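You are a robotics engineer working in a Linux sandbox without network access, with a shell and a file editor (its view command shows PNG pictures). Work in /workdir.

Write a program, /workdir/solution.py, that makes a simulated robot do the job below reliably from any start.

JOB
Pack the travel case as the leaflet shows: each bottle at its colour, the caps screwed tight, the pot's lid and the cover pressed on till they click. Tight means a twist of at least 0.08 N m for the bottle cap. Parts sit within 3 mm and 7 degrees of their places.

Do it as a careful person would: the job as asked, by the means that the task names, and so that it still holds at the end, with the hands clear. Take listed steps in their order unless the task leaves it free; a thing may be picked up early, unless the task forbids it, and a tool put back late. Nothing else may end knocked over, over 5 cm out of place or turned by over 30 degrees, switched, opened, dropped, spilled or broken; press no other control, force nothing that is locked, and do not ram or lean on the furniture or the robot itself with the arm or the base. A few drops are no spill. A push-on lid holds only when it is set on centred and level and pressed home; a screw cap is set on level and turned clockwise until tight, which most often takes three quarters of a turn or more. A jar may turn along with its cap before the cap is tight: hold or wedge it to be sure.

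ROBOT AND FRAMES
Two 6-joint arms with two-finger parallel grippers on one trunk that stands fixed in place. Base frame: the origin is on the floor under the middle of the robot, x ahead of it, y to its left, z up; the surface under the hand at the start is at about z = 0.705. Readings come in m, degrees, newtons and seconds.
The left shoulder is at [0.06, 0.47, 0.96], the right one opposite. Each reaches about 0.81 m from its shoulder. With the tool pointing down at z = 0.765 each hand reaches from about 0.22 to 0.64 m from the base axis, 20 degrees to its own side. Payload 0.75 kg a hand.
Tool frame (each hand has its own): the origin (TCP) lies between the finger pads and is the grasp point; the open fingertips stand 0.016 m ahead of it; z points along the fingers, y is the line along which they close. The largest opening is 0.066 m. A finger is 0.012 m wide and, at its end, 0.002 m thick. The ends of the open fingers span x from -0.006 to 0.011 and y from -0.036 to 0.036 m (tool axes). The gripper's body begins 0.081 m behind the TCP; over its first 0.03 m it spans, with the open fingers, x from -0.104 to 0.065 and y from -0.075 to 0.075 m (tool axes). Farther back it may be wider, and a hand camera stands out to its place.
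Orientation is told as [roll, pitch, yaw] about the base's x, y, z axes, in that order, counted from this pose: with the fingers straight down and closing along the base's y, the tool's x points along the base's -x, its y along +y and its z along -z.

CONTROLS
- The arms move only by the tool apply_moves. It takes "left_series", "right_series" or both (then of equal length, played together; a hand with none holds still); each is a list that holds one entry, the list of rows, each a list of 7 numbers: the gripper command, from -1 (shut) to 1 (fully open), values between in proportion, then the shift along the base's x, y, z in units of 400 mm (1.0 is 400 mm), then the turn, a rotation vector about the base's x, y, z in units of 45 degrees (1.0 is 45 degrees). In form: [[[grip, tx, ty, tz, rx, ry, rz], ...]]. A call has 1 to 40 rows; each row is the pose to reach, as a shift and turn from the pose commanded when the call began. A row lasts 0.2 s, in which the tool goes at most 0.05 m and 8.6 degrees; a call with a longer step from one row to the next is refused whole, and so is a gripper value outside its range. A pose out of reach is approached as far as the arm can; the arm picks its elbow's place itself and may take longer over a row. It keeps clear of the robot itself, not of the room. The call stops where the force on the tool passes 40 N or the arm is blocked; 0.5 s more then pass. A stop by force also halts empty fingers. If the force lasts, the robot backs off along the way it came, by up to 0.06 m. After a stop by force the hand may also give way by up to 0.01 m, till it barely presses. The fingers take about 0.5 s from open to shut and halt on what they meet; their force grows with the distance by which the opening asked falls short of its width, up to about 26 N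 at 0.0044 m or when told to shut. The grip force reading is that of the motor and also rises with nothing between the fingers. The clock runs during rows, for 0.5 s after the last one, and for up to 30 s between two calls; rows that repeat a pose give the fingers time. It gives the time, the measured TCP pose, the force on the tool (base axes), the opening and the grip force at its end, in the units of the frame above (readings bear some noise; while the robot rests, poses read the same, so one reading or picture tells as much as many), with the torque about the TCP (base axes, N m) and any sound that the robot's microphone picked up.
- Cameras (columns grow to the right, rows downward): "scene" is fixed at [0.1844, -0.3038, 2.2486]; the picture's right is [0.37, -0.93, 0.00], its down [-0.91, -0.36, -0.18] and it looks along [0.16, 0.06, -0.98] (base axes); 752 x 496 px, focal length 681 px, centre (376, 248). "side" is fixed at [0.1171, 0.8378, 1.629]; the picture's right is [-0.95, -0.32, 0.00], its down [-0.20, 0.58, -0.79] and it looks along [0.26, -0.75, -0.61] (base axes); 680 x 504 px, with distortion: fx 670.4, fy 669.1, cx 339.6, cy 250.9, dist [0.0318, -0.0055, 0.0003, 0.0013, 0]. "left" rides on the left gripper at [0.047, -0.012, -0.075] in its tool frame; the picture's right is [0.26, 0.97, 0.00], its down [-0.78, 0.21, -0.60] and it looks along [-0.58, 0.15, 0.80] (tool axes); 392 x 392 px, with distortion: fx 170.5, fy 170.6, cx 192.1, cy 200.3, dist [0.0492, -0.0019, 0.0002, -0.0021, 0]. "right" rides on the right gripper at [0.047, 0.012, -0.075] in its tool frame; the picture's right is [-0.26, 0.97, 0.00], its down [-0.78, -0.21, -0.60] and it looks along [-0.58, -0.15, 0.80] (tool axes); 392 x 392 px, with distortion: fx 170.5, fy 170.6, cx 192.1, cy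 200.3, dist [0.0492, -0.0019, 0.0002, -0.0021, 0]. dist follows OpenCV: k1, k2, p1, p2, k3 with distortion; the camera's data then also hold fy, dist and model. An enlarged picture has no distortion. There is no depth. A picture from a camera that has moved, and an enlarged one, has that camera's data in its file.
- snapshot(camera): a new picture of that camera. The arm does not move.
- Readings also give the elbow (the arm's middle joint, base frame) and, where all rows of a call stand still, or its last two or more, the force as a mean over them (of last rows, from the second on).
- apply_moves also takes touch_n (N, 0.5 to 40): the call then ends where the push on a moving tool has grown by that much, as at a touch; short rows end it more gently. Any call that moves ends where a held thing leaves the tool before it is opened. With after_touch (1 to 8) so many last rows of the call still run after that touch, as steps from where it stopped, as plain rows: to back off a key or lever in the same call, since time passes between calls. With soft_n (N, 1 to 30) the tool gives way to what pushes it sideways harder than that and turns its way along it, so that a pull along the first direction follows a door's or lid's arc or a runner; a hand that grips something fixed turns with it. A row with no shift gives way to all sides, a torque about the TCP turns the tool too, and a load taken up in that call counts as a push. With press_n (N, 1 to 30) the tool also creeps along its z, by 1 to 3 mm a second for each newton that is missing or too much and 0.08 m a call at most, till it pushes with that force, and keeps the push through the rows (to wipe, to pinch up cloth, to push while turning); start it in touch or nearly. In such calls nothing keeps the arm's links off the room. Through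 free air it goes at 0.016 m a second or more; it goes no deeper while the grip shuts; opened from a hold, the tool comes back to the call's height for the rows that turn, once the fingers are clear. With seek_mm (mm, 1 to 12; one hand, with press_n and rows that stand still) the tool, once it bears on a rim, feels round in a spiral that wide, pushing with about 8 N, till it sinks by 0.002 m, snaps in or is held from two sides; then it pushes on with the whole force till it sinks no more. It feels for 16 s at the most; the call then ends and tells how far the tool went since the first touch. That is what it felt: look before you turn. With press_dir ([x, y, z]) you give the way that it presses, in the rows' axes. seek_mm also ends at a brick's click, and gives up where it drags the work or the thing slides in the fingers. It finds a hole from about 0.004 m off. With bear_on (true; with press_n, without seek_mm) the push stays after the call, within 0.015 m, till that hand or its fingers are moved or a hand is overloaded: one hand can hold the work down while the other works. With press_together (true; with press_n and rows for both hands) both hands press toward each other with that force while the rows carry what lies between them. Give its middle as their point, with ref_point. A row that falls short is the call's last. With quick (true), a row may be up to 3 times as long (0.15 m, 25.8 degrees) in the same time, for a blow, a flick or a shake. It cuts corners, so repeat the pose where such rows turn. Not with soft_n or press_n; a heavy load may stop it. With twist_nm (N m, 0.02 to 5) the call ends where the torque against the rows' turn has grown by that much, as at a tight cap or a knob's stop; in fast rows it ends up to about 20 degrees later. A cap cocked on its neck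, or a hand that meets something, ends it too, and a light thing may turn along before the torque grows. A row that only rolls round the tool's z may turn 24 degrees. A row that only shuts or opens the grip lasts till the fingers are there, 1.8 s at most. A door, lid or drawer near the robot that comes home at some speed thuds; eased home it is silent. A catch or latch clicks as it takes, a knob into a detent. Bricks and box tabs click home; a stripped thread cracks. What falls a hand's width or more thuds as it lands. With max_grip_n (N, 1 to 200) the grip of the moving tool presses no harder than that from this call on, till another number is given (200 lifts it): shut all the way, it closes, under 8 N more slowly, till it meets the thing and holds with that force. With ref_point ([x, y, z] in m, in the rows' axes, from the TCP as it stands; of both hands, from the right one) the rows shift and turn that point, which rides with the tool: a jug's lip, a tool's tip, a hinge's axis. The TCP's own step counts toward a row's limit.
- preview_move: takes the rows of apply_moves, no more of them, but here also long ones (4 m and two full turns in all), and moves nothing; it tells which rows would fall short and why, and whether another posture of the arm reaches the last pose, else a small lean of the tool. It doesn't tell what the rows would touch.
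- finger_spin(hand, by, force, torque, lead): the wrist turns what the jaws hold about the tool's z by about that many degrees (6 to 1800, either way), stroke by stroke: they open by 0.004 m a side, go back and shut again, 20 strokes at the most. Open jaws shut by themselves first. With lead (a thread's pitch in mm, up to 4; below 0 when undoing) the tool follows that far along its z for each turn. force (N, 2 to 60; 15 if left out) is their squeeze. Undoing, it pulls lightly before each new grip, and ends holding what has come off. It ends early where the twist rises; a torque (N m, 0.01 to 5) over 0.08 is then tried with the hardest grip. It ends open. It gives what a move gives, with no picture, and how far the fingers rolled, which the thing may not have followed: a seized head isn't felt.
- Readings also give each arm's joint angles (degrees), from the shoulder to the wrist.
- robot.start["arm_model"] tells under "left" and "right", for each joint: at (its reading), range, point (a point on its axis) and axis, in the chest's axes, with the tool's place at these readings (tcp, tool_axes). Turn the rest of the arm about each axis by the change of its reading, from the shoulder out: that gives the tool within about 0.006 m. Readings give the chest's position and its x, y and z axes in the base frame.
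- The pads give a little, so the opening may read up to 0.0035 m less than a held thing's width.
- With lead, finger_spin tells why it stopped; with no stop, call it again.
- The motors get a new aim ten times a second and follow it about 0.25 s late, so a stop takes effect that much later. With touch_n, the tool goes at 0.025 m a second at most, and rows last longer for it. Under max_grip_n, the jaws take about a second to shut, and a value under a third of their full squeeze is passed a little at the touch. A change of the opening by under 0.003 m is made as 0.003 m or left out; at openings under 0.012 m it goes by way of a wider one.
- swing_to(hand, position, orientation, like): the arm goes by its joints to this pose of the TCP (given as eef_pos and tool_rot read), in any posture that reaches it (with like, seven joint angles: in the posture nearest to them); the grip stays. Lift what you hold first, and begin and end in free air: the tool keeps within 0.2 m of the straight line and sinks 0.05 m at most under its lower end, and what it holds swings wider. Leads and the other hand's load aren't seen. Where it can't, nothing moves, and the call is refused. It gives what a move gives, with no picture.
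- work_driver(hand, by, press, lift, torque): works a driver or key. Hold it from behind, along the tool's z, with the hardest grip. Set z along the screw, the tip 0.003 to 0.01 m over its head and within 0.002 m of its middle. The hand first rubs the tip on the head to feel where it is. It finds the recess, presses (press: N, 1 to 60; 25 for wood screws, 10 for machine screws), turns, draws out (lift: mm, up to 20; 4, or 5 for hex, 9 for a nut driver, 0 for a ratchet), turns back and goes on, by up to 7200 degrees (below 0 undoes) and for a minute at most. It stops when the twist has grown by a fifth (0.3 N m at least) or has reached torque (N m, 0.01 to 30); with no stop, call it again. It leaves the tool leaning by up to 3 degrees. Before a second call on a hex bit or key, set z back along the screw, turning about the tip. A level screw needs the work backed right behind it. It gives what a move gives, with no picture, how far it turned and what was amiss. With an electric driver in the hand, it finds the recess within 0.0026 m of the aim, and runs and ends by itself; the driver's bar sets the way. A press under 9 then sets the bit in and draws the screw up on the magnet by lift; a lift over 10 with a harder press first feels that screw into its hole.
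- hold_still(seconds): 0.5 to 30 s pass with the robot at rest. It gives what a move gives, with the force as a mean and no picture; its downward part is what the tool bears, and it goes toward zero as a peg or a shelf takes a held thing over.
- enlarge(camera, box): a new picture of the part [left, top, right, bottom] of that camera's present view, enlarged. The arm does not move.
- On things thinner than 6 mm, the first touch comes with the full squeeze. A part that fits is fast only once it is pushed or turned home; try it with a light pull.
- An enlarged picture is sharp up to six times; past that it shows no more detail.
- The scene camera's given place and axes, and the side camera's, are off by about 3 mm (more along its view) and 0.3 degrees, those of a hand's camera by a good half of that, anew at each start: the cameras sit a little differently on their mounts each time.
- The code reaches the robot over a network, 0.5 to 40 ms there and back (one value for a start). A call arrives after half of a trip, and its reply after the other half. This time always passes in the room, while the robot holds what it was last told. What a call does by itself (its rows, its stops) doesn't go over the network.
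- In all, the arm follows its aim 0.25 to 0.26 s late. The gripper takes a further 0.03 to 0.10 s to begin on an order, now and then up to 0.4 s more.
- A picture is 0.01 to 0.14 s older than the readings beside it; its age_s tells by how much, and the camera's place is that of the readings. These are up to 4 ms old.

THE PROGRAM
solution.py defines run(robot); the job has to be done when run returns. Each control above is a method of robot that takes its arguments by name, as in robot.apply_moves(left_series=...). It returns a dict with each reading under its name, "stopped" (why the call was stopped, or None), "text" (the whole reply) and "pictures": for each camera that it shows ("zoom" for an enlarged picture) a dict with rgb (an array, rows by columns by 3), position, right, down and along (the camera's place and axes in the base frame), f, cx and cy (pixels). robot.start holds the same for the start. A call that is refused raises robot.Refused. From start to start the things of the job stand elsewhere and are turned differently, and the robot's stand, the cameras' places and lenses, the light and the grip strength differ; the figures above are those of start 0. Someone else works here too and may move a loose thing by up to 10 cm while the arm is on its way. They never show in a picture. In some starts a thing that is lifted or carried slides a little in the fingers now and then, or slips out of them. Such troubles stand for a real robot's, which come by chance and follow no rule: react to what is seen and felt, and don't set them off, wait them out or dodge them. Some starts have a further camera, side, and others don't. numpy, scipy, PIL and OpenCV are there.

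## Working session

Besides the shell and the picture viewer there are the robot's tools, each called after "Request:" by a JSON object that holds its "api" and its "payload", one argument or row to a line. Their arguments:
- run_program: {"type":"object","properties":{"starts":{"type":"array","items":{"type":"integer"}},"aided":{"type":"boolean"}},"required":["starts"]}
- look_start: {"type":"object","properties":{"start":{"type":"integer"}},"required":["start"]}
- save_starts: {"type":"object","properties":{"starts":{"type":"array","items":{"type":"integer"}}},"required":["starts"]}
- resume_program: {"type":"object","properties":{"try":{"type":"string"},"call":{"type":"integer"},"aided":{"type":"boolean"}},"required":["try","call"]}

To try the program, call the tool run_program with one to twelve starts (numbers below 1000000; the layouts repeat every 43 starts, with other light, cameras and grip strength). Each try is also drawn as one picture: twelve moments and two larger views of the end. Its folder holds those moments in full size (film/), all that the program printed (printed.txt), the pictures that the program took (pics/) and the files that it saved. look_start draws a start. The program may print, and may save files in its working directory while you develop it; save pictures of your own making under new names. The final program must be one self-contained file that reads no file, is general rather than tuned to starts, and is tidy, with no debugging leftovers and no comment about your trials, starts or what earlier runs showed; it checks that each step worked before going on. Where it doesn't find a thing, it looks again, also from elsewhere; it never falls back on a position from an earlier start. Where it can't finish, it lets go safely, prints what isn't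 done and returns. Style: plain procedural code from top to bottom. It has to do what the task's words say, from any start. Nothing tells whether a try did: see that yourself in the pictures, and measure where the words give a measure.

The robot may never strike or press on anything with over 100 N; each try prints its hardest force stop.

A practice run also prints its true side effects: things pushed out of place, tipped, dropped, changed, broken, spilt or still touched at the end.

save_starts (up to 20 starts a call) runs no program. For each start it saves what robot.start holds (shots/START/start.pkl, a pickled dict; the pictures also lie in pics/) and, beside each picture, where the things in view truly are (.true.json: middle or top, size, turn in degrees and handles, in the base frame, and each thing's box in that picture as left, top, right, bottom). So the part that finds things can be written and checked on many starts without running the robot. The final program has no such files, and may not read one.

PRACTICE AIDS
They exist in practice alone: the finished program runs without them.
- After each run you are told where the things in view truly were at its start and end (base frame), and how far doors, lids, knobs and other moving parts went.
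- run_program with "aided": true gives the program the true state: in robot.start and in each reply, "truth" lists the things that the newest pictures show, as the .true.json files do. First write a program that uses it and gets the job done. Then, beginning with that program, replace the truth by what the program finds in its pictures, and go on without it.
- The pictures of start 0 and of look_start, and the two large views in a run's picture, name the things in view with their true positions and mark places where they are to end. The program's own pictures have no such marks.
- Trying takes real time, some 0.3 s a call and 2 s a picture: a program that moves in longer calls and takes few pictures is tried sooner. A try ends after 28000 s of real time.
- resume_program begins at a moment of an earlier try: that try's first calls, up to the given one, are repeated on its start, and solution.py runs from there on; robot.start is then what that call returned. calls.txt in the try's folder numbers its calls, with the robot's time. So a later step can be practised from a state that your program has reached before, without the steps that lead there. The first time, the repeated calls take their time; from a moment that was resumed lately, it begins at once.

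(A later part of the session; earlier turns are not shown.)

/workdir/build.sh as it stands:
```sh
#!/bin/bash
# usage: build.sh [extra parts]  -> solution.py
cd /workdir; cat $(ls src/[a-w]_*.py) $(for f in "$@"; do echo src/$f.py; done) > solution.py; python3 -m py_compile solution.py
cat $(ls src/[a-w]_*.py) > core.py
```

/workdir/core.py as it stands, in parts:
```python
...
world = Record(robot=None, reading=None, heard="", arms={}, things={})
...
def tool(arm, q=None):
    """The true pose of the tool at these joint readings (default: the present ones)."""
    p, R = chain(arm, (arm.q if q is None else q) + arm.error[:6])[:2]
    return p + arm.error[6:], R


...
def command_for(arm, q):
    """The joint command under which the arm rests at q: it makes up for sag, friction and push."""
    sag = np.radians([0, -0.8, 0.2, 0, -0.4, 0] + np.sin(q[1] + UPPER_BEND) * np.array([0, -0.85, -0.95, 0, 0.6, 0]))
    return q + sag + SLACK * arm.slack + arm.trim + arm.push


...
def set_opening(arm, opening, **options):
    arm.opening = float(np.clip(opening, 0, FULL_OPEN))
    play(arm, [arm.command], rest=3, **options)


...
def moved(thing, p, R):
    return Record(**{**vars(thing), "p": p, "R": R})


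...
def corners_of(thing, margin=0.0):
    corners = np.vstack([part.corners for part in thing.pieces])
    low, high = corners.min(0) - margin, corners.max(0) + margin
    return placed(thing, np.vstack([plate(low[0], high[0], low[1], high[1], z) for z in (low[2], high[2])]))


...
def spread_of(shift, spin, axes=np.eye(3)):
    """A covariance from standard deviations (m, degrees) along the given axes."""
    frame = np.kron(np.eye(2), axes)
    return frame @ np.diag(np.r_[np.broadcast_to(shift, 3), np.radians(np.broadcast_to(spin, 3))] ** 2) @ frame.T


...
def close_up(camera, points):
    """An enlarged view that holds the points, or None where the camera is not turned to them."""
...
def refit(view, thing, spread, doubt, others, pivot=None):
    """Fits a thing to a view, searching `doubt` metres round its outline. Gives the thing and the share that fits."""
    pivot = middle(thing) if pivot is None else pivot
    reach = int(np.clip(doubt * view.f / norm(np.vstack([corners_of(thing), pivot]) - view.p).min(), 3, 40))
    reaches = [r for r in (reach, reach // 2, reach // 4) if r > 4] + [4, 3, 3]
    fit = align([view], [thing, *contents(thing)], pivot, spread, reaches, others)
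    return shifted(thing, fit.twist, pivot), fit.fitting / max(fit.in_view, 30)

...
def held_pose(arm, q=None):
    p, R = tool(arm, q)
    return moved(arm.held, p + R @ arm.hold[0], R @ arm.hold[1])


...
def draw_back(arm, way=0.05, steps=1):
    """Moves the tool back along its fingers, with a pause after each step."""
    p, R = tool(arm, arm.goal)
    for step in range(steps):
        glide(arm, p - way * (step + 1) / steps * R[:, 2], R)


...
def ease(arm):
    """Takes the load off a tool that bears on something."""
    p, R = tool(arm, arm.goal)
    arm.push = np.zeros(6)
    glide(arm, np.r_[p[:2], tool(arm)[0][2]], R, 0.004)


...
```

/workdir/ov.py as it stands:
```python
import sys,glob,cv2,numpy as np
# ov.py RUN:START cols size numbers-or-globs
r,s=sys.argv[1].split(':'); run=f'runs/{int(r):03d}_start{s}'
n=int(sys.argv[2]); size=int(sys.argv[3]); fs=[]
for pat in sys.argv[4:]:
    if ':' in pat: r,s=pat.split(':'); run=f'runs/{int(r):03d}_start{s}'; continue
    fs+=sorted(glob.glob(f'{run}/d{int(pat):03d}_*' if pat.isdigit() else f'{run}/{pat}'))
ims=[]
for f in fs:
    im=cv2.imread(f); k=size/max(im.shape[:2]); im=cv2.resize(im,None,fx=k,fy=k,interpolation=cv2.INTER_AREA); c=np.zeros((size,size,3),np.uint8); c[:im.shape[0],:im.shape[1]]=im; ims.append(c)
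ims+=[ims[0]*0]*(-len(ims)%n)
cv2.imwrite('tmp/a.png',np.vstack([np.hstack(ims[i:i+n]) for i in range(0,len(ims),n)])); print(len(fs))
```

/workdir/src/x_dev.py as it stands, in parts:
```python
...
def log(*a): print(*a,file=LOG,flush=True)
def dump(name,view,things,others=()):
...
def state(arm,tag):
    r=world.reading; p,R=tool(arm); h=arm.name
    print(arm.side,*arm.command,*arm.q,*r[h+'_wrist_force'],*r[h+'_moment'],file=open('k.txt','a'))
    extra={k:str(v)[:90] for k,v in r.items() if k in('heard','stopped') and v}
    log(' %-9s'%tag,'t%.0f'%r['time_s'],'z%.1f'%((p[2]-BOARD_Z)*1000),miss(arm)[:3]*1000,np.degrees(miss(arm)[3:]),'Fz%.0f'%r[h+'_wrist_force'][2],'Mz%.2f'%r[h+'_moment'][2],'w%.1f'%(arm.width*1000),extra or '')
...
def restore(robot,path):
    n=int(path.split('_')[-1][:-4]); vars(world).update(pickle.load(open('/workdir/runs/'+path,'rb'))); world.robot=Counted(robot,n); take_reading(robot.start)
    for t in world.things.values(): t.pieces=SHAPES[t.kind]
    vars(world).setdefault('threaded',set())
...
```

```bash
cd /workdir && cat src/e_route.py src/c_vision.py
```

```text
# ---------------------------------------------------------------- keeping clear

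LEVERS = np.array([0.75, 0.75, 0.5, 0.25, 0.25, 0.12])    # m of the hand's way for a radian of each joint


def hand_points(arm, q, width):
    """Points on the surface of the hand and along the underside of the forearm."""
    p, R = tool(arm, q)
    blade = FINGER_SKIN + [0, width / 2, 0]
    places = chain(arm, q)[3]
    forearm = np.linspace(places[2], places[3], 10) - 0.04 * UP
    return np.vstack([np.vstack([blade, blade * [1, -1, 1], PALM_SKIN]) @ R.T + p, forearm])


def clearance(points, obstacles, floor=True):
    """The least room round the points, up to 0.04 m. The table and the board may be neared a little more."""
    room = min(0.04, points[:, 2].min() - TABLE_Z + 0.004) if floor else 0.04
    for thing in obstacles:
        if thing.kind == "board" and not floor:
            continue
        corners = corners_of(thing, 0.04)
        near = points[((points > corners.min(0)) & (points < corners.max(0))).all(1)]
        if len(near):
            room = min(room, distance(thing, near).min() + {"board": 0.004, "leaflet": -0.006}.get(thing.kind, 0))
    return room


def hand_room(arm, q, width, obstacles):
    """The room round the hand. The robot shuns its own deck by a margin, and goes by the plain readings for that."""
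    points = hand_points(arm, q, width)
    room = clearance(points, obstacles)
    if points[:-10, 0].min() < 0.25:
        as_read = hand_points(arm, q - arm.error[:6], width) - arm.error[6:]
        room = min(room, distance(world.things["deck"], as_read).min() - 0.011)
    return room


def held_pose(arm, q=None):
    p, R = tool(arm, q)
    return moved(arm.held, p + R @ arm.hold[0], R @ arm.hold[1])


def room_at(arm, q):
    """The room round the hand and round what it holds. Away from the board, flat things may lie about."""
    others = others_than(arm.held)
    room = hand_room(arm, q, arm.width, others)
    if not arm.held:
        return room
    points = placed(held_pose(arm, q), SKINS[arm.held.kind])
    return min(room, clearance(points, others), *(points[~over_board(points, -0.05), 2] - TABLE_Z - 0.02))


def joint_steps(q0, q1):
    return list(np.linspace(q0, q1, int(abs(q1 - q0).max() / 0.12) + 2)[1:])


def is_free(arm, q0, q1, needed):
    """Whether there is this much room all along the straight way in the joints."""
    length, done = norm((q1 - q0) * LEVERS) + 1e-9, 0
    while done < length:
        room = room_at(arm, q0 + (q1 - q0) * done / length)
        if room < needed:
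            return False
        done += max(0.7 * room, 0.006)
    return room_at(arm, q1) >= needed


def way_up(arm, q, height):
    """A free way from these joint readings up to a height, or None. Where it must, the hand also draws in or back."""
    p, R = tool(arm, q)
    if height <= p[2] + 1e-6:
        return [q]
    needed = min(0.006, room_at(arm, q) - 0.001)
    inward = (arm.shoulder - p) * [1, 1, 0] / norm((arm.shoulder - p)[:2])
    for aside in (0, 0.02 * inward, 0.05 * inward, -0.04 * R[:, 2], 0.1 * inward, -0.08 * R[:, 2], [0.05, 0, 0]):
        way = line(arm, (p, R), (p + (height - p[2]) * UP + aside, R), 0.02)
        if way and all(room_at(arm, step) > needed for step in way):
            return [q] + way
    return None


def joined(stops):
    return [q for pair in zip(stops, stops[1:]) for q in joint_steps(*pair)]


def plain_way(arm, start, goal):
    """A way up, across and down, as low as there is room; or None."""
    top = max(tool(arm, start)[0][2], tool(arm, goal)[0][2])
    for needed in (0.02, 0.01):
        for height in [0, top] + [z for z in (0.82, 0.85, 0.88, 0.92, 0.97, 1.04, 1.12) if z > top]:
            up, down = (way_up(arm, q, height) or way_up(arm, q, min(height, 0.85)) for q in (start, goal))
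            if not (up and down):
                continue
            first, last = up[-1], down[-1]
            for between in ([], [np.r_[last[:3], first[3:]]], [np.r_[first[:3], last[3:]]]):
                stops = [first, *between, last]
                if all(is_free(arm, *pair, needed) for pair in zip(stops, stops[1:])):
                    return up[1:] + joined(stops) + down[-2::-1]
    return None


def winding_way(arm, start, goal):
    """A way found by growing a tree of free steps from either end till they meet; or None."""
    needed = min(0.012, room_at(arm, start) - 0.001, room_at(arm, goal) - 0.001)
    low, high = np.maximum(np.minimum(start, goal) - 0.7, LOW), np.minimum(np.maximum(start, goal) + 0.7, HIGH)
    trees, dice = ([[start]], [[goal]]), np.random.default_rng(len(world.failed))

    def grow(tree, target):
        branch = min(tree, key=lambda branch: norm((branch[-1] - target) * LEVERS))
        for q in joint_steps(branch[-1], target):
            if not is_free(arm, branch[-1], q, needed):
                break
            branch = branch + [q]
            tree.append(branch)
        return branch

    for k in range(300 if needed > 0 else 0):
        one = grow(trees[k % 2], dice.uniform(low, high))
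        other = grow(trees[1 - k % 2], one[-1])
        if norm(one[-1] - other[-1]) < 1e-6:
            way, stops = (one + other[::-1])[::-1 if k % 2 else 1], [start]
            while way:
                i = max(i for i, q in enumerate(way) if i < 2 or is_free(arm, stops[-1], q, needed))
                stops, way = stops + [way[i]], way[i + 1:]
            return joined(stops)
    return None


def travel(arm, goal):
    """Moves through free air to these joint readings."""
    if goal is None:
        raise Trouble(f"out of reach of the {arm.name} arm")
    for _ in range(3):
        regain_track(arm)
        way = plain_way(arm, arm.goal, goal) or winding_way(arm, arm.goal, goal)
        if not way:
            raise Trouble(f"no free way for the {arm.name} arm")
        way = [q for last, q in zip([arm.goal] + way, way) if abs(q - last).max() > 1e-6] or [goal]
        if abs(goal - arm.goal)[:3].max() > 0.2:
            arm.trim = np.zeros(6)
        if follow(arm, way):
            return
        if world.reading["stopped"]:
            break
    raise Trouble(f"the {arm.name} arm was stopped on its way")


def glide(arm, p, R, pace=0.012, **options):
    """Moves the tool straight to a pose."""
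    way = line(arm, tool(arm, arm.goal), (p, R), pace * 0.8)
    if way is None:
        raise Trouble(f"out of reach of the {arm.name} arm")
    return follow(arm, way, **options)


def rise(arm, height, pace=0.012):
    p, R = tool(arm, arm.goal)
    return glide(arm, p + height * UP, R, pace)


def draw_back(arm, way=0.05, steps=1):
    """Moves the tool back along its fingers, with a pause after each step."""
    p, R = tool(arm, arm.goal)
    for step in range(steps):
        glide(arm, p - way * (step + 1) / steps * R[:, 2], R)


def park(arm):
    """Draws the arm back to where it hides nothing from the fixed cameras."""
    R = about(2, 0.4 * arm.side)
    goal = joints(arm, arm.shoulder + R @ [0.25, 0, 0.19], R @ DOWN)
    if abs(goal - arm.goal).max() > 0.1:
        travel(arm, goal)

# ---------------------------------------------------------------- seeing

# Hue angle, its tolerance and the least saturation, in the plane of log(R/G) and log(B/G).
HUES = {"blue": (125, 30, 0.30), "pink": (20, 26, 0.25), "purple": (66, 23, 0.22),
        "yellow": (-82, 17, 0.55), "orange": (-50, 18, 0.5), "green": (-148, 31, 0.35)}


def grain_of(image):
    """The usual difference between pixels close by, taken as an edge is."""
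    image = cv2.blur(image, (1, 3))
    return np.median(norm(image[::3, 2:] - image[::3, :-2]))


def view_from(picture, arm=None):
    """A picture without distortion and its camera; a hand's camera is put where the calibration has it."""
    image, f = picture["rgb"].astype(np.float32), picture["f"]
    centre = np.array([picture["cx"], picture["cy"]]) - 0.5
    if "dist" in picture:
        lens = np.array([[f, 0, centre[0]], [0, picture["fy"], centre[1]], [0, 0, 1]])
        f *= 1 + max(0, picture["dist"][0]) * (norm(centre) / f) ** 2 * 0.8
        plain = np.array([[f, 0, centre[0]], [0, f, centre[1]], [0, 0, 1]])
        size = image.shape[1::-1]
        maps = cv2.initUndistortRectifyMap(lens, np.array(picture["dist"]), None, plain, size, cv2.CV_32FC1)
        image = np.clip(cv2.remap(image, *maps, cv2.INTER_CUBIC, borderMode=cv2.BORDER_REPLICATE), 0, 255)
    axes = Rotation.from_matrix(np.array([picture[k] for k in ("right", "down", "along")]).T).as_matrix()
    view = Record(image=image, f=f, centre=centre, p=np.array(picture["position"], float), R=axes, fingers=[],
                  grain=grain_of(image), lens=(picture["f"], picture.get("dist", [0])[0]))
    if arm:
        mount_camera(view, arm)
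    else:
        view.p += world.scene_shift
    return view


def mount_camera(view, arm, q=None):
    p, R = tool(arm, q)
    view.p, view.R, view.fingers = p + R @ arm.mount[0], R @ arm.mount[1], fingers(p, R, arm.width)


def project(view, points):
    local = (points - view.p) @ view.R
    return view.centre + view.f * local[..., :2] / np.maximum(local[..., 2:], 1e-3)


def sample(image, pixels):
    flat = pixels.astype(np.float32).reshape(-1, pixels.shape[-2], 2)
    found = cv2.remap(image, flat[..., 0], flat[..., 1], cv2.INTER_LINEAR)
    return found.reshape(pixels.shape[:-1] + image.shape[2:])


def in_sight(view, points, blockers, margin=0.002):
    pixels, size = project(view, points), np.array(view.image.shape[1::-1])
    seen = ((points - view.p) @ view.R[:, 2] > 0.02) & (pixels > 3).all(1) & (pixels < size - 4).all(1)
    for thing in blockers:
        if seen.any():
            seen[seen] = ~hides(thing, view.p, points[seen], margin)
    return seen


def ramp(value, low, high):
    return np.clip((value - low) / (high - low), 0, 1)


def likeness(rgb, colour):
    """How well pixels fit a colour, from 0 to 1."""
    logs = np.log(rgb + 4)
    red, blue = logs[..., 0] - logs[..., 1], logs[..., 2] - logs[..., 1]
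    strength = np.hypot(red, blue)
    if colour not in HUES:
        return ramp(strength, 0.42, 0.3)
    hue, tolerance, least = HUES[colour]
    off = (np.degrees(np.arctan2(blue, red)) - hue + 180) % 360 - 180
    return np.exp(-(off / tolerance) ** 4) * ramp(strength, 0.65 * least, 1.25 * least)


def edge_likeness(inner, outer, colour):
    """How well the colours on both sides of an edge fit the outline of a thing."""
    if colour in HUES:
        return np.clip(likeness(inner, colour) - 0.8 * likeness(outer, colour), 0, 1)
    brighter = np.log((inner.sum(-1) + 12) / (outer.sum(-1) + 12))
    if colour == "white":
        return likeness(inner, colour) * (0.6 + 0.4 * ramp(brighter, 0.02, 0.4))
    if colour == "dark":
        return likeness(inner, colour) * ramp(-brighter, 0.02, 0.4)
    return np.ones(brighter.shape)


def contour(view, corners):
    """Points along the outline of the corners' hull, and the outward normals in the picture."""
    pixels = project(view, corners)
    order = cv2.convexHull(pixels.astype(np.float32), returnPoints=False)[:, 0]
    order = np.r_[order, order[0]]
    steps = np.diff(pixels[order], axis=0)
    run = np.r_[0, np.cumsum(norm(steps))]
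    along = np.linspace(0, run[-1], int(np.clip(run[-1] / 4, 24, 240)), endpoint=False)
    i = np.searchsorted(run, along, "right") - 1
    share = ((along - run[i]) / norm(steps)[i])[:, None]
    points = corners[order[i]] * (1 - share) + corners[order[i + 1]] * share
    return points, steps[i, ::-1] * [1, -1] / norm(steps)[i, None]


def outlines(thing, close=False):
    """The hulls whose outlines show in a picture, each with its colour. Seen close, a cap's rounded edge is none."""
    hulls = [(part.corners, thing.colour) for part in thing.pieces]
    if thing.kind == "case":
        hulls = [(np.vstack([corners for corners, _ in hulls]), "blue")]
        for colour in ("pink", "yellow", "green"):
            for y in (-0.0214, 0.0214):
                x = PLACES[colour]
                hulls.append((plate(x - 0.014, x + 0.014, y - 0.00225, y + 0.00225, CASE_TOP), colour))
    elif thing.kind == "cap" and not close:
        hulls.append((ring(0.012, 0.0177), "white"))
    elif thing.kind == "cover":
        hulls[1] = (hulls[1][0], "blue")
    elif thing.kind == "leaflet":
        hulls = [(SHEET, "white")]
    elif thing.kind == "finger":
        hulls = hulls[:1]
    return [(placed(thing, corners), colour) for corners, colour in hulls]


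def find_edges(view, points, normals, colour, reach):
    """For each outline point, how many pixels outward the best edge lies (nan where there is none)."""
    steps = np.arange(-reach - 3, reach + 3.01, 0.5)
    across = project(view, points)[:, None] + steps[:, None] * normals[:, None]
    rgb = sum(sample(view.image, across + k * normals[:, None, ::-1] * [1, -1]) for k in (-1, 0, 1)) / 3
    count = len(steps) - 12
    inner, outer = (sum(rgb[:, k:k + count] for k in ks) / 4 for ks in (range(4), range(9, 13)))
    step = norm(rgb[:, 8:-4] - rgb[:, 4:-8])
    contrast = step / (norm(inner + outer) / 2 + 20)
    nearness = np.exp(-0.5 * (steps[6:-6] / reach) ** 2)
    score = contrast / (contrast + 0.1) * edge_likeness(inner, outer, colour) * nearness
    before, here, after = contrast[:, :-2], contrast[:, 1:-1], contrast[:, 2:]
    score = score[:, 1:-1] * ((here >= before) & (here >= after) & (here > 0.04) & (step[:, 1:-1] > 2.5 * view.grain))
    best = np.arange(len(points)), score.argmax(1)
    fine = 0.25 * (before - after)[best] / ((before - 2 * here + after)[best] - 1e-9)
    return np.where(score[best] > 0.08, steps[7:-7][best[1]] + fine, np.nan)


def measure(view, thing, blockers, reach):
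    """The visible outline points, their pixel offsets and how these change as a point moves."""
    found = [np.zeros((0, 7))]
    for corners, colour in outlines(thing, view.f / norm(thing.p - view.p) > 3200):
        points, normals = contour(view, corners)
        seen = in_sight(view, points, blockers)
        if thing.kind == "finger":
            seen &= (points - thing.p) @ thing.R[:, 2] > -0.025
        elif thing.kind in ("bottle", "pot"):
            seen &= ~hides(thing, view.p, 2 * points - view.p, -0.0003)
        elif thing.kind == "cover" and colour == "blue":
            seen &= ~hides(thing, view.p, points, -0.003)
        if seen.any():
            points, normals = points[seen], normals[seen]
            local = (points - view.p) @ view.R
            slope = np.c_[normals, -(normals * local[:, :2]).sum(1) / local[:, 2]] * view.f / local[:, 2:]
            found.append(np.c_[points, slope @ view.R.T, find_edges(view, points, normals, colour, reach)])
    found = np.vstack(found)
    if thing.kind == "bottle":    # where its label lies on the outline, no edge of its colour is to be expected
        found = found[~np.isnan(found[:, 6]) | (abs((found[:, :3] - thing.p) @ thing.R[:, 2] - 0.0415) > 0.0125)]
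    return found[:, :3], found[:, 3:6], found[:, 6]


def shifted(thing, twist, pivot):
    R = turn(twist[3:])
    return moved(thing, pivot + twist[:3] + R @ (thing.p - pivot), R @ thing.R)


def align(views, things, pivot, spread, reaches, others=(), start=(0, 0, 0, 0, 0, 0)):
    """The shift and turn about the pivot that lays the things' outlines on the edges in the views.

    Also gives its information matrix, and how many outline points fit of how many in sight.
    """
    twist, prior = np.array(start, float), np.linalg.inv(spread)
    for reach in reaches:
        trial = [shifted(thing, twist, pivot) for thing in things]
        rows, offsets = [], []
        for view in views:
            for thing in trial:
                blockers = [t for t in [*trial, *others, *view.fingers]
                            if t is not thing and t.kind != "board" and thing.kind != "finger"]
                points, slope, offset = measure(view, thing, blockers, reach)
                rows.append(np.c_[slope, np.cross(points - pivot - twist[:3], slope)])
                offsets.append(offset)
        rows, offsets = np.vstack(rows), np.hstack(offsets)
        in_view, rows, offsets = len(offsets), rows[~np.isnan(offsets)], offsets[~np.isnan(offsets)]
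        step, error = np.zeros(6), np.maximum(0.25, 0.0002 * norm(rows[:, :3]))
        for scale in np.array([4, 2, 1, 1, 1]) * max(reach / 3, 0.8):
            weight = 1 / (1 + ((offsets - rows @ step) / scale) ** 2) ** 2 / error ** 2 / max(1, len(offsets) / 10)
            information = rows.T @ (rows * weight[:, None]) + prior
            step = np.linalg.solve(information, rows.T @ (weight * offsets) - prior @ twist)
        twist = twist + step
    fitting = (abs(offsets - rows @ step) < np.maximum(1.2, 2 * error)).sum()
    return Record(twist=twist, information=information, fitting=fitting, in_view=in_view)


def spread_of(shift, spin, axes=np.eye(3)):
    """A covariance from standard deviations (m, degrees) along the given axes."""
    frame = np.kron(np.eye(2), axes)
    return frame @ np.diag(np.r_[np.broadcast_to(shift, 3), np.radians(np.broadcast_to(spin, 3))] ** 2) @ frame.T


def snapshot(camera):
    reply = world.robot.snapshot(camera=camera)
    return view_from(reply["pictures"][camera], world.arms.get(camera))


def close_up(camera, points):
    """An enlarged view that holds the points, or None where the camera is not turned to them."""
    view, arm = world.cameras[camera], world.arms.get(camera)
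    if arm:
        mount_camera(view, arm)
    rays = (project(view, points) - view.centre) / view.f
    rays *= 1 + view.lens[1] * np.minimum(norm(rays), 2)[:, None] ** 2
    size = np.array(view.image.shape[1::-1])
    pixels = np.clip(view.centre + view.lens[0] * rays, 0, size)
    if np.ptp(pixels, axis=0).min() < 2:
        return None
    least = max(1 / 6, 0.0002 * view.f / norm(points.mean(0) - view.p))
    span = size * np.clip((np.ptp(pixels, axis=0) / size).max(), least, 1)
    corner = np.clip((pixels.min(0) + pixels.max(0) - span) / 2, 0, size - span)
    box = [int(round(value)) for value in (*corner, *(corner + span))]
    reply = world.robot.enlarge(camera=camera, box=box)
    return view_from(reply["pictures"]["zoom"], arm)


def refit(view, thing, spread, doubt, others, pivot=None):
    """Fits a thing to a view, searching `doubt` metres round its outline. Gives the thing and the share that fits."""
    pivot = middle(thing) if pivot is None else pivot
    reach = int(np.clip(doubt * view.f / norm(np.vstack([corners_of(thing), pivot]) - view.p).min(), 3, 40))
    reaches = [r for r in (reach, reach // 2, reach // 4) if r > 4] + [4, 3, 3]
    fit = align([view], [thing, *contents(thing)], pivot, spread, reaches, others)
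    return shifted(thing, fit.twist, pivot), fit.fitting / max(fit.in_view, 30)
```

```bash
cd /workdir && for d in runs/03[579]_*; do grep -A6 'STATE inserted lid' $d/log.txt | grep -E 'snap|open' | cut -c1-100 | tr '\n' '|' | sed "s/^/$(basename $d) /; s/{'heard': 'snap'}//"; echo; done
```

```text
035_start30  push4     t1181 z66.5 [-1.5 -0.8 -4.8] [-0.3  0.5  0. ] Fz12 Mz-0.08 w37.0 | open      t1184 z67.3 [-0.5 -0.1 -0.8] [-0.1  0.1 -0.1] Fz-4 Mz-0.03 w46.1 |
035_start31  push4     t930 z62.3 [-1.1  0.5 -4.9] [ 0.6  0.  -0.2] Fz15 Mz-0.05 w37.0 | open      t933 z63.3 [-0.6 -0.5 -1.1] [0.2 0.  0. ] Fz-3 Mz0.00 w46.0 |
035_start32  push4     t923 z61.9 [-0.8 -0.7 -5.1] [ 0.1  0.4 -0.1] Fz11 Mz-0.04 w36.5 | open      t926 z62.7 [-0.1  1.5 -0.8] [ 0.4 -0.5  0.1] Fz-3 Mz-0.10 w45.5 |
035_start33  push4     t958 z62.9 [-0.4  0.1 -4.8] [-0.5  0.4 -0. ] Fz15 Mz-0.02 w37.1 | open      t960 z63.9 [ 0.6  0.7 -1. ] [-0.3  0.1  0. ] Fz-3 Mz0.00 w46.1 |
035_start34  push4     t935 z65.0 [-1.3 -1.5 -4.9] [-0.3  0.4 -0.3] Fz13 Mz-0.02 w36.8 | open      t938 z65.1 [-0.9 -1.  -0.1] [-0.2  0.2 -0.5] Fz0 Mz0.02 w45.6 |
035_start35  push4     t992 z64.2 [-0.6 -0.1 -5.2] [-0.1  0.   0.1] Fz16 Mz-0.04 w36.9 | open      t995 z65.1 [-0.2 -0.2 -0.9] [-0.1 -0.1  0.2] Fz-5 Mz-0.06 w46.0 |
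035_start36  push4     t1243 z64.6 [-0.5 -0.2 -5.2] [-0.3  0.1 -0.1] Fz14 Mz0.01 w36.7 | open      t1246 z65.3 [-0.4 -0.1 -0.7] [-0.3  0.2 -0. ] Fz-4 Mz0.01 w45.8 |
035_start37  push4     t953 z64.7 [-0.4 -0.9 -4.5] [-0.2  0.2  0. ] Fz13 Mz-0.04 w36.4 | open      t956 z66.1 [ 0.3 -1.5 -1.4] [-0.2  0.2 -0. ] Fz-3 Mz-0.03 w45.6 |
035_start38  push4     t1204 z64.6 [-0.2 -1.7 -5.5] [-0.4  0.1  0.1] Fz11 Mz0.10 w37.1 | open      t1207 z65.5 [ 0.2 -0.  -0.8] [ 0.2 -0.  -0.1] Fz-4 Mz0.07 w45.8 |
035_start39  push4     t929 z66.2 [-0.3 -1.4 -6.1] [-0.2  0.5  0.1] Fz14 Mz-0.02 w36.7 | open      t932 z66.0 [ 0.3 -0.3  0.2] [-0.1  0.4  0.2] Fz-4 Mz0.07 w45.2 |

035_start41  push4     t1098 z66.2 [-0.6 -1.6 -4.8] [-0.2  0.4  0.3] Fz15 Mz-0.04 w36.6 | open      t1101 z66.6 [ 0.3 -1.4 -0.5] [-0.1  0.2  0.2] Fz0 Mz-0.03 w45.6 |
037_start116  push4     t1096 z64.5 [-0.5 -0.8 -5.7] [-0.2  0.4  0.2] Fz17 Mz-0.02 w36.9 | open      t1099 z65.5 [-0.1  0.5 -1. ] [0.  0.1 0.2] Fz-3 Mz-0.05 w46.0 |
037_start121  push4     t960 z64.5 [-1.  -0.5 -5.1] [-0.4  0.6 -0.2] Fz16 Mz-0.09 w36.7 | open      t962 z65.2 [-0.1  0.  -0.7] [-0.2  0.4  0.2] Fz-4 Mz-0.04 w45.7 |
037_start126  push8     t1007 z64.6 [-0.2 -2.1 -4.8] [-0.3  0.2  0.1] Fz12 Mz0.01 w36.4 | open      t1010 z67.4 [-1.6 -0.9 -2.8] [ 0.   0.2 -0.1] Fz-5 Mz-0.03 w45.6 |
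037_start42  push4     t1012 z66.0 [-1.6 -1.2 -5.1] [-0.2  0.4 -0.1] Fz15 Mz-0.02 w36.7 | open      t1014 z66.5 [-1.1 -1.  -0.5] [-0.2  0.2 -0.1] Fz-4 Mz-0.01 w45.9 |
037_start86  push4     t951 z65.1 [-0.5  0.  -4.9] [-0.1  0.4 -0.1] Fz16 Mz-0.02 w37.0 | open      t954 z66.4 [ 0.2 -0.1 -1.3] [-0.1  0.2 -0.1] Fz-5 Mz0.03 w45.8 |
037_start87  push4     t1326 z64.8 [-0.4 -0.4 -5.5] [-0.3  0.1  0.1] Fz16 Mz-0.01 w36.5 | open      t1328 z65.4 [ 0.3  0.6 -0.5] [ 0.  -0.1  0.1] Fz-4 Mz-0.04 w45.5 |
037_start88  push8     t988 z64.0 [-0.2 -0.8 -5. ] [-0.4  0.3  0. ] Fz17 Mz0.03 w37.0 | open      t992 z64.3 [ 0.8  0.2 -0.3] [-0.2  0.1  0. ] Fz0 Mz0.00 w45.8 |
037_start89  open      t989 z65.1 [0.9 0.4 0.8] [ 0.1  0.  -0.3] Fz-4 Mz-0.05 w45.3 |
037_start90  push4     t953 z63.0 [-0.8 -0.1 -5.7] [-0.2  0.3  0.3] Fz14 Mz0.09 w37.0 | open      t956 z63.6 [ 0.2  0.1 -0.7] [ 0. -0. -0.] Fz-4 Mz-0.02 w45.9 |
037_start91  push4     t1006 z64.3 [-0.6 -1.6 -4.8] [-0.3  0.4 -0.3] Fz13 Mz0.02 w36.7 | open      t1009 z64.6 [ 0.9 -0.3 -0.3] [ 0.  -0.  -0.1] Fz-4 Mz0.03 w46.1 |
037_start94  push4     t800 z67.0 [-1.2 -0.5 -5. ] [-0.1  0.6  0.1] Fz15 Mz0.00 w36.7 | open      t804 z68.6 [-1.   0.8 -1.6] [0.  0.4 0.1] Fz-0 Mz-0.01 w45.8 |
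037_start97  push8     t1223 z66.0 [-1.  -0.8 -3.8] [-0.3  0.4  0.3] Fz14 Mz-0.01 w37.0 | open      t1226 z70.9 [-2.  -1.8 -4.9] [-0.4  0.4  0.3] Fz-4 Mz-0.01 w46.0 |
039_start100  push4     t1071 z66.0 [-0.4 -1.3 -4.7] [-0.3  0.2  0.1] Fz17 Mz0.05 w36.5 | open      t1074 z65.5 [1.7 1.3 0.5] [ 0.2 -0.4  0.1] Fz-4 Mz0.02 w45.4 |
039_start101  push16    t1143 z62.4 [-0.2  0.2 -3.8] [ 0.5  0.9 -0.7] Fz21 Mz-0.07 w36.7 | open      t1146 z63.7 [-0.2  0.1 -1.3] [-0.   0.1  0.1] Fz-4 Mz-0.04 w45.6 |
039_start102  push4     t1004 z66.0 [-0.6 -1.  -5.4] [-0.6  0.3 -0.1] Fz12 Mz-0.01 w36.7 | open      t1006 z67.9 [-0.5 -1.2 -1.9] [-0.4  0.2 -0.1] Fz-4 Mz-0.04 w45.8 |
039_start103  push8     t1164 z62.8 [-0.1 -0.7 -4.8] [-0.1  0.3 -0.2] Fz16 Mz0.04 w36.4 | open      t1167 z70.5 [-1.3 -4.6 -7.7] [-0.6  0.5 -0.1] Fz-3 Mz0.00 w45.4 |
039_start104  push4     t1037 z65.9 [ 0.3 -0.6 -4. ] [-0.3 -0.  -0.2] Fz14 Mz0.01 w36.6 | open      t1039 z66.1 [-0.6  0.4 -0.3] [ 0.1  0.3 -0.4] Fz-4 Mz-0.04 w45.6 |
039_start105  push4     t1482 z63.5 [-0.7 -0.2 -4. ] [-0.2  0.1 -0. ] Fz12 Mz0.01 w36.7 | open      t1484 z64.6 [ 0.   0.8 -1.1] [-0.   0.  -0.1] Fz-5 Mz-0.02 w45.5 |
039_start92  push4     t1078 z62.3 [-0.7 -0.1 -4.8] [-0.2  0.2  0. ] Fz18 Mz0.04 w36.8 | open      t1081 z64.7 [-0.7  0.2 -2.4] [-0.   0.2  0.3] Fz-6 Mz-0.06 w45.8 |
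039_start93  push4     t1077 z63.9 [-0.  -1.  -4.7] [-0.2  0.2 -0. ] Fz16 Mz0.00 w36.4 | open      t1081 z64.7 [ 0.9 -0.3 -0.8] [ 0.   0.  -0.1] Fz0 Mz0.02 w45.6 |
039_start95  push8     t944 z63.9 [ 0.  -0.7 -4.8] [-0.2  0.3 -0. ] Fz16 Mz-0.01 w36.6 | open      t946 z65.5 [ 0.6  0.  -1.6] [-0.1 -0.  -0.1] Fz-4 Mz0.02 w45.6 |
039_start96  push4     t1277 z64.1 [-0.3 -0.1 -5.3] [-0.2  0.2 -0.4] Fz15 Mz-0.01 w36.7 | open      t1280 z64.4 [-0.1 -0.1 -0.3] [-0.2  0.  -0.3] Fz-5 Mz0.02 w45.6 |
039_start98  push4     t1240 z65.2 [-0.4 -1.3 -5.1] [-0.4  0.3  0.1] Fz12 Mz-0.04 w36.5 | open      t1242 z65.9 [ 0.2 -0.6 -0.7] [-0.1  0.1  0.1] Fz-3 Mz-0.03 w45.5 |
039_start99  push4     t1147 z66.7 [-0.4 -0.2 -5. ] [-0.   0.2  0.1] Fz16 Mz-0.02 w36.7 | open      t1150 z67.5 [-0.6  1.5 -0.8] [ 0.2  0.1 -0.1] Fz-5 Mz-0.05 w45.6 |
```

View /workdir/tmp/a.png

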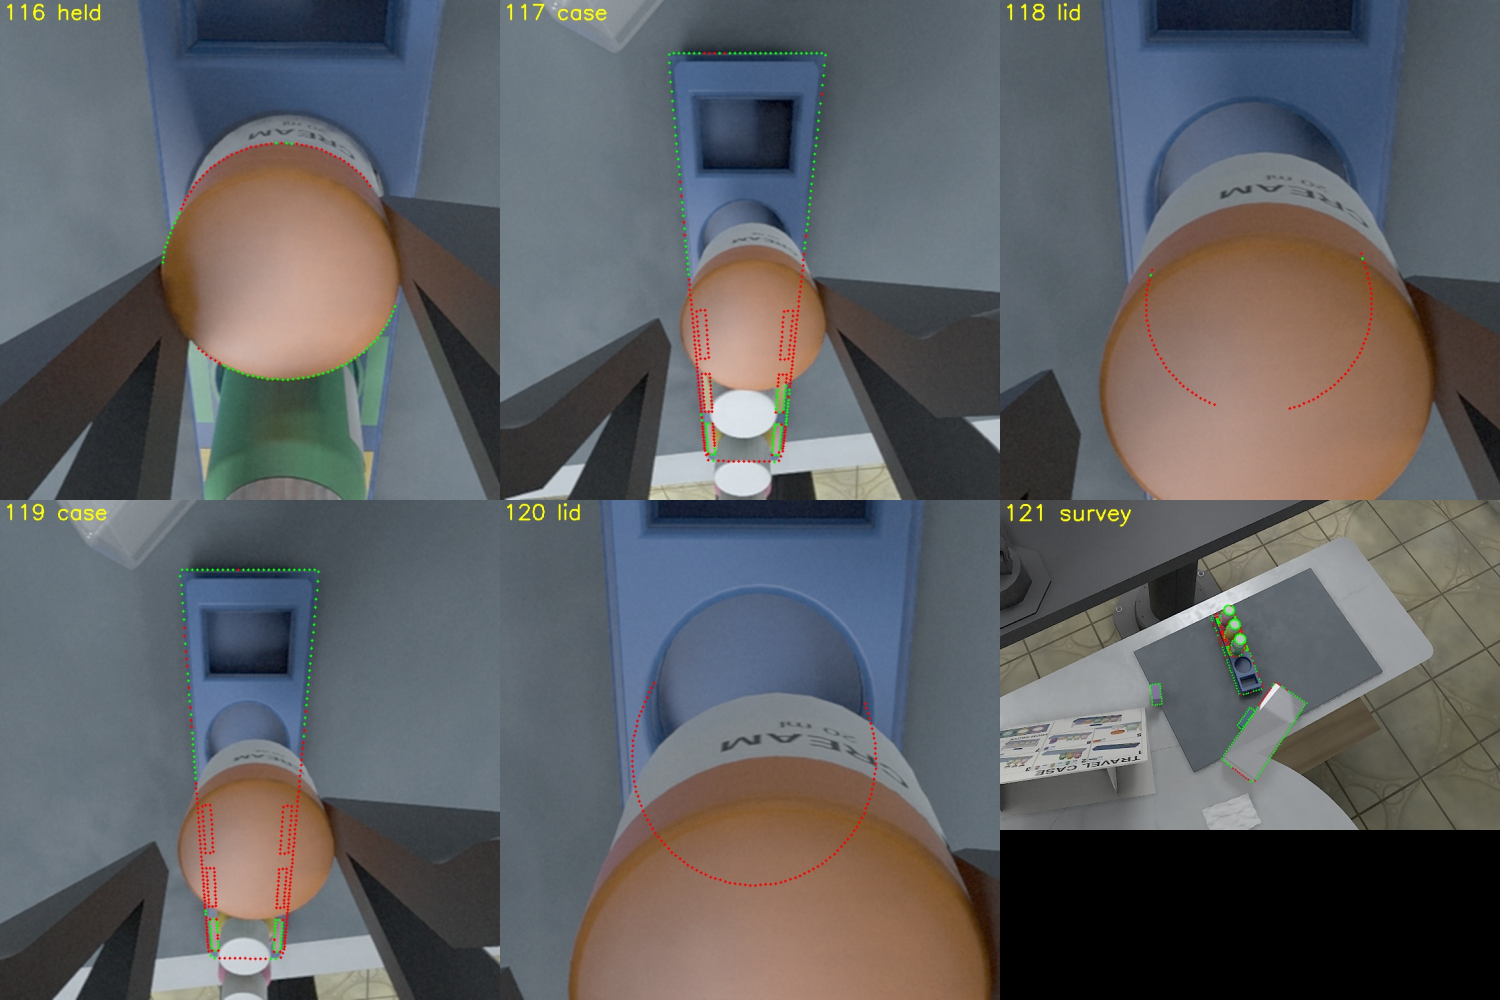

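```bash
cd /workdir && cp -r src bak/c13 && grep -n -E '^ (push4|push8|open) ' runs/039_start103/log.txt | tail -3 | cut -c1-60 && grep -cE '^ [a-zA-Z0-9/.-]+ +t[0-9]+ z' runs/039_start103/log.txt && wc -l runs/039_start103/k.txt && tail -4 runs/039_start103/k.txt | cut -c1-260
cat > src/x_res.py <<'F'

def probe(arm,name,thing,hold,extra):
    p,R=tool(arm); others=[world.things['case']]
    trials=[moved(thing,p+R@(hold[0]+[0,s*extra/2,0]),R@hold[1]) for s in (-1,1)]
    view=close_up(arm.name,np.vstack([corners_of(t,0.006) for t in [thing,*trials]]))
    fits=[refit(view,t,spread_of(0.003,2),0.005,others) for t in [thing,*trials]]
    log('probe',[round(f[1],2) for f in fits]); dump('probe',view,[max(fits,key=lambda f:f[1])[0]],others)
    return max(fits[1][1],fits[2][1])>fits[0][1]
def setup(robot):
    restore(robot,'039_start103/state_846.pkl')
    arm=world.arms['right']
    k=np.loadtxt('/workdir/runs/039_start103/k.txt')[-2]
    arm.push=np.zeros(6); arm.command=k[1:7]; arm.push=arm.command-command_for(arm,arm.goal)
    log('q',np.degrees(arm.q-k[7:13]),np.degrees(arm.push)); state(arm,'start')
    return arm
def run2(robot):
    arm=setup(robot); name='lid'
    thing,hold=held_pose(arm),arm.hold
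    ease(arm); state(arm,'eased')
    arm.held,width=None,arm.width
    for extra in (0.009,0.012,0.015,0.021,0.029):
        set_opening(arm,width+extra); state(arm,'open')
        draw_back(arm,0.02,4); state(arm,'back')
        if not probe(arm,name,thing,hold,extra): break
        draw_back(arm,-0.02); state(arm,'down')
    draw_back(arm,0.03)
    print('done',extra)
F
./build.sh x_dev x_res
```

```text
574: push4     t1163 z63.4 [-0.2 -0.7 -5.4] [-0.3  0.3 -0.1]
575: push8     t1164 z62.8 [-0.1 -0.7 -4.8] [-0.1  0.3 -0.2]
576: open      t1167 z70.5 [-1.3 -4.6 -7.7] [-0.6  0.5 -0.1]
192
192 runs/039_start103/k.txt
-1 0.7966966438045213 1.0474516405518008 0.7979535765351651 0.06040197552297147 1.2636042742849485 -2.4376995968086947 0.7962470176593046 1.0410069503748167 0.8149845303964187 0.06122104550494647 1.2675149980175446 -2.4399702942880728 -9.0 -9.7 6.2 -0.14 0.25 
-1 0.7966966438045213 1.056214838166406 0.8030917984815013 0.056333037558130766 1.2639831275268407 -2.4376995968086947 0.7969441704795698 1.0433355290441633 0.8119938919264351 0.05911779947555309 1.2659822805806904 -2.4399702942880728 -6.1 -6.2 9.9 -0.08 -0.04
-1 0.7966966438045213 1.0649997589304738 0.8082471832538795 0.05254559993210615 1.2644581852274388 -2.4376995968086947 0.7975487484541607 1.0456793136326967 0.8092547672318683 0.05758195015458457 1.2681358466232473 -2.4399702942880728 -11.6 -10.9 15.6 0.04 -0.
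-1 0.7966966438045213 1.0012951844285953 0.7854453795672721 0.06038396835615868 1.2758947313159803 -2.4376390263837573 0.7994739501958265 1.0453837709435518 0.7834992510651269 0.0611270322105205 1.2861814001813046 -2.438224965036078 -6.2 -6.0 -2.6 0.2 -0.15 0.
```

Request:
{"api": "resume_program", "payload": {
  "try": "039_start103",
  "call": 848
}}

```text
start 103: the program ran to its end; ended at 1177 s after 15 calls; force stops 0; side effects: none; picture: runs/040_start103/film.png
truly, at the start (base frame, m): travel case middle [0.416, 0.01, 0.726], turned 1.0 degrees; pink travel bottle middle [0.603, 0.254, 0.75], turned -14.0 degrees; yellow travel bottle middle [0.524, 0.158, 0.75], turned -90.0 degrees; green travel bottle middle [0.508, 0.224, 0.75], turned 19.0 degrees; travel cream pot middle [0.336, -0.092, 0.729], turned -71.0 degrees; guest soap middle [0.432, -0.261, 0.739], turned 69.0 degrees; bottle cap middle [0.393, 0.082, 0.72], turned -31.0 degrees; bottle cap middle [0.401, 0.141, 0.72], turned 155.0 degrees; bottle cap middle [0.36, 0.252, 0.72], turned 162.0 degrees; pot lid middle [0.326, -0.178, 0.717], turned 166.0 degrees; clear case cover middle [0.611, -0.085, 0.739], turned -64.0 degrees; travel kit board middle [0.464, -0.002, 0.708], turned -90.0 degrees
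truly, at the end (base frame, m): travel case middle [0.422, -0.039, 0.726], turned -11.0 degrees; pink travel bottle middle [0.344, -0.024, 0.756], turned -59.0 degrees; yellow travel bottle middle [0.381, -0.032, 0.756], turned -177.0 degrees; green travel bottle middle [0.419, -0.039, 0.756], turned -38.0 degrees; travel cream pot middle [0.461, -0.047, 0.747], turned 69.0 degrees; guest soap middle [0.432, -0.261, 0.739], turned 69.0 degrees; bottle cap middle [0.344, -0.024, 0.792], turned 112.0 degrees; bottle cap middle [0.419, -0.039, 0.792], turned 75.0 degrees; bottle cap middle [0.381, -0.032, 0.792], turned 55.0 degrees; pot lid middle [0.461, -0.047, 0.764], turned 81.0 degrees; clear case cover middle [0.611, -0.086, 0.739], turned -64.0 degrees; travel kit board middle [0.464, -0.002, 0.708], turned -90.0 degrees; cotton wipe middle [0.74, -0.233, 0.707], its own corners [[0.699, -0.283, 0.706], [0.764, -0.29, 0.708], [0.78, -0.183, 0.706], [0.715, -0.176, 0.707]], 100% lying open
done 0.012
```

```bash
cd /workdir; cat runs/040_start103/log.txt | cut -c1-160; python3 ov.py 040:103 3 500 1 2
```

```text
q [ 0. -0.  0.  0.  0.  0.] [ 0.   1.   0.6 -0.5  0.   0. ]
 start     t1164 z62.8 [ 0.  -0.7 -4.8] [-0.1  0.3 -0.2] Fz16 Mz0.02 w36.4 {'heard': 'snap'}
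 eased     t1165 z65.6 [-0.7 -1.6 -2.8] [-0.3  0.1 -0.1] Fz-4 Mz0.02 w36.4 
 open      t1167 z66.0 [-0.5 -2.9 -3.2] [-0.5  0.2 -0.1] Fz-4 Mz0.02 w45.4 
 back      t1169 z81.5 [-0.2 -2.5  1.4] [-0.4  0.2 -0.1] Fz-6 Mz-0.03 w45.4 
probe [np.float64(0.32), np.float64(0.56), np.float64(0.64)]
   [1]
 down      t1171 z71.7 [-1.2 -3.6 -8.9] [-0.2  0.4 -0.2] Fz9 Mz-0.01 w45.7 
 open      t1172 z63.4 [-0.  -2.1 -0.6] [ 0.1 -0.1 -0.2] Fz3 Mz-0.01 w48.8 
 back      t1175 z85.1 [-1.8 -3.5 -2.3] [-0.6  0.6 -0.2] Fz-3 Mz0.00 w48.8 
probe [np.float64(0.51), np.float64(0.34), np.float64(0.32)]
   [2]
2
```

View /workdir/tmp/a.png

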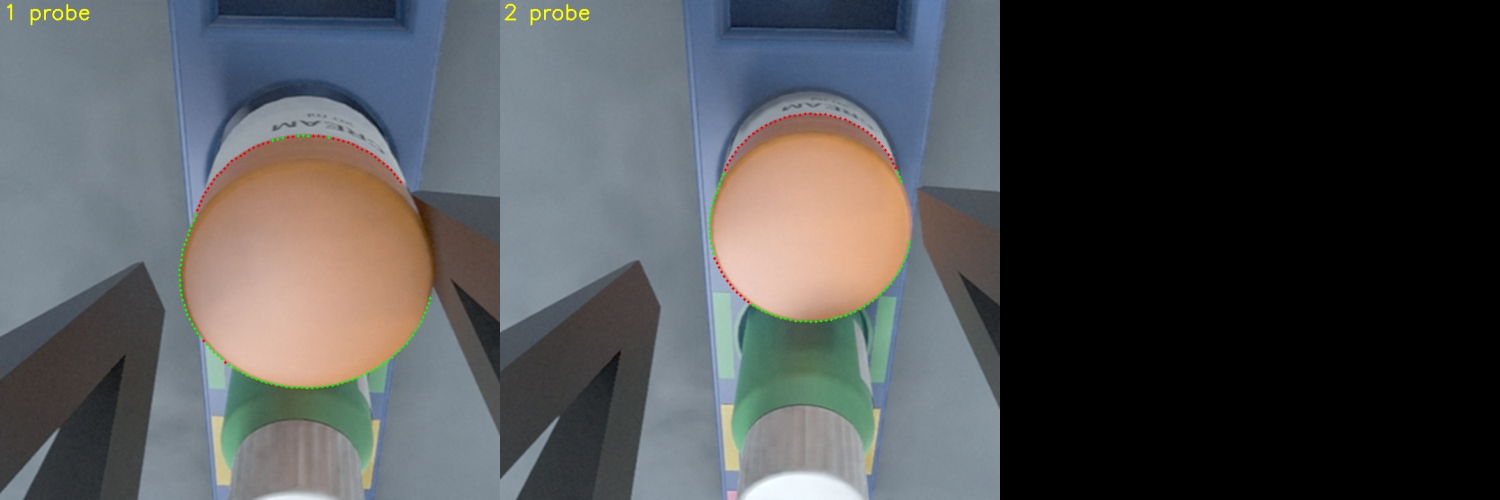

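```bash
cd /workdir && python3 - <<'F'
s=open('src/x_res.py').read()
s=s[:s.index('def run2')]+'''def run2(robot):
    arm=setup(robot); name='lid'
    thing,hold=held_pose(arm),arm.hold
    ease(arm); state(arm,'eased')
    arm.held,width=None,arm.width
    extra=0.020
    set_opening(arm,width+extra); state(arm,'open')
    draw_back(arm,0.01,2); state(arm,'back')
    r=probe(arm,name,thing,hold,extra)
    draw_back(arm,0.01,2); state(arm,'back')
    print(r,probe(arm,name,thing,hold,extra))
'''
open('src/x_res.py','w').write(s)
F
./build.sh x_dev x_res
```

```text
(no output)
```

Request:
{"api": "resume_program", "payload": {
  "try": "039_start103",
  "call": 848
}}

```text
start 103: the program ran to its end; ended at 1170 s after 8 calls; force stops 0; side effects: tc pot is still touched; tc lid is still touched; picture: runs/041_start103/film.png
truly, at the start (base frame, m): travel case middle [0.416, 0.01, 0.726], turned 1.0 degrees; pink travel bottle middle [0.603, 0.254, 0.75], turned -14.0 degrees; yellow travel bottle middle [0.524, 0.158, 0.75], turned -90.0 degrees; green travel bottle middle [0.508, 0.224, 0.75], turned 19.0 degrees; travel cream pot middle [0.336, -0.092, 0.729], turned -71.0 degrees; guest soap middle [0.432, -0.261, 0.739], turned 69.0 degrees; bottle cap middle [0.393, 0.082, 0.72], turned -31.0 degrees; bottle cap middle [0.401, 0.141, 0.72], turned 155.0 degrees; bottle cap middle [0.36, 0.252, 0.72], turned 162.0 degrees; pot lid middle [0.326, -0.178, 0.717], turned 166.0 degrees; clear case cover middle [0.611, -0.085, 0.739], turned -64.0 degrees; travel kit board middle [0.464, -0.002, 0.708], turned -90.0 degrees
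truly, at the end (base frame, m): travel case middle [0.423, -0.041, 0.726], turned -12.0 degrees; pink travel bottle middle [0.345, -0.025, 0.756], turned -60.0 degrees; yellow travel bottle middle [0.382, -0.033, 0.756], turned -177.0 degrees; green travel bottle middle [0.42, -0.041, 0.756], turned -39.0 degrees; travel cream pot middle [0.461, -0.052, 0.765], turned 69.0 degrees; guest soap middle [0.432, -0.261, 0.739], turned 69.0 degrees; bottle cap middle [0.345, -0.025, 0.792], turned 111.0 degrees; bottle cap middle [0.42, -0.041, 0.792], turned 75.0 degrees; bottle cap middle [0.382, -0.033, 0.792], turned 54.0 degrees; pot lid middle [0.461, -0.052, 0.782], turned 81.0 degrees; clear case cover middle [0.611, -0.086, 0.739], turned -64.0 degrees; travel kit board middle [0.464, -0.002, 0.708], turned -90.0 degrees; cotton wipe middle [0.74, -0.233, 0.707], its own corners [[0.699, -0.283, 0.706], [0.764, -0.29, 0.708], [0.78, -0.183, 0.706], [0.715, -0.176, 0.707]], 100% lying open; cotton wipe middle [0.776, -0.353, 0.726], its own corners [[0.78, -0.396, 0.724], [0.813, -0.338, 0.724], [0.814, -0.335, 0.726], [0.782, -0.393, 0.727]], 57% lying open; cotton wipe middle [0.772, -0.351, 0.721], its own corners [[0.767, -0.309, 0.721], [0.735, -0.367, 0.72], [0.734, -0.369, 0.722], [0.766, -0.311, 0.724]], 57% lying open; cotton wipe middle [0.775, -0.354, 0.715], its own corners [[0.781, -0.396, 0.714], [0.812, -0.338, 0.713], [0.813, -0.336, 0.716], [0.782, -0.394, 0.716]], 57% lying open
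True True
```

```bash
cd /workdir; cat runs/041_start103/log.txt | cut -c1-160
```

```text
q [ 0. -0.  0.  0.  0.  0.] [ 0.   1.   0.6 -0.5  0.   0. ]
 start     t1164 z62.8 [ 0.  -0.7 -4.8] [-0.1  0.3 -0.2] Fz16 Mz0.02 w36.4 {'heard': 'snap'}
 eased     t1165 z66.2 [-0.9 -2.  -3.4] [-0.3  0.3 -0.1] Fz-4 Mz0.03 w36.4 
 open      t1167 z69.7 [-0.8 -5.  -6.9] [-0.6  0.5 -0.2] Fz-4 Mz-0.01 w56.2 
 back      t1168 z72.2 [ 0.2 -3.8  0.6] [-0.2  0.1 -0.2] Fz-6 Mz0.00 w56.2 
probe [np.float64(0.49), np.float64(0.58), np.float64(0.55)]
   [1]
 back      t1170 z80.3 [ 0.5 -3.   2.5] [ 0.  -0.  -0.2] Fz-6 Mz-0.03 w56.3 
probe [np.float64(0.39), np.float64(0.02), np.float64(0.58)]
   [2]
```

```bash
cd /workdir && python3 - <<'F'
s=open('src/x_res.py').read()
s=s[:s.index('def run2')]+'''def run2(robot):
    arm=setup(robot); name='lid'
    thing,hold=held_pose(arm),arm.hold
    ease(arm); state(arm,'eased')
    arm.held,width=None,arm.width
    extra=0.009
    set_opening(arm,width+extra); state(arm,'open')
    for k in range(4):
        draw_back(arm,-0.002); state(arm,'down')
    draw_back(arm,0.018,3); state(arm,'back')
    r=probe(arm,name,thing,hold,extra)
    draw_back(arm,0.01,2); state(arm,'back')
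    print(r,probe(arm,name,thing,hold,extra))
'''
open('src/x_res.py','w').write(s)
F
./build.sh x_dev x_res
```

```text
(no output)
```

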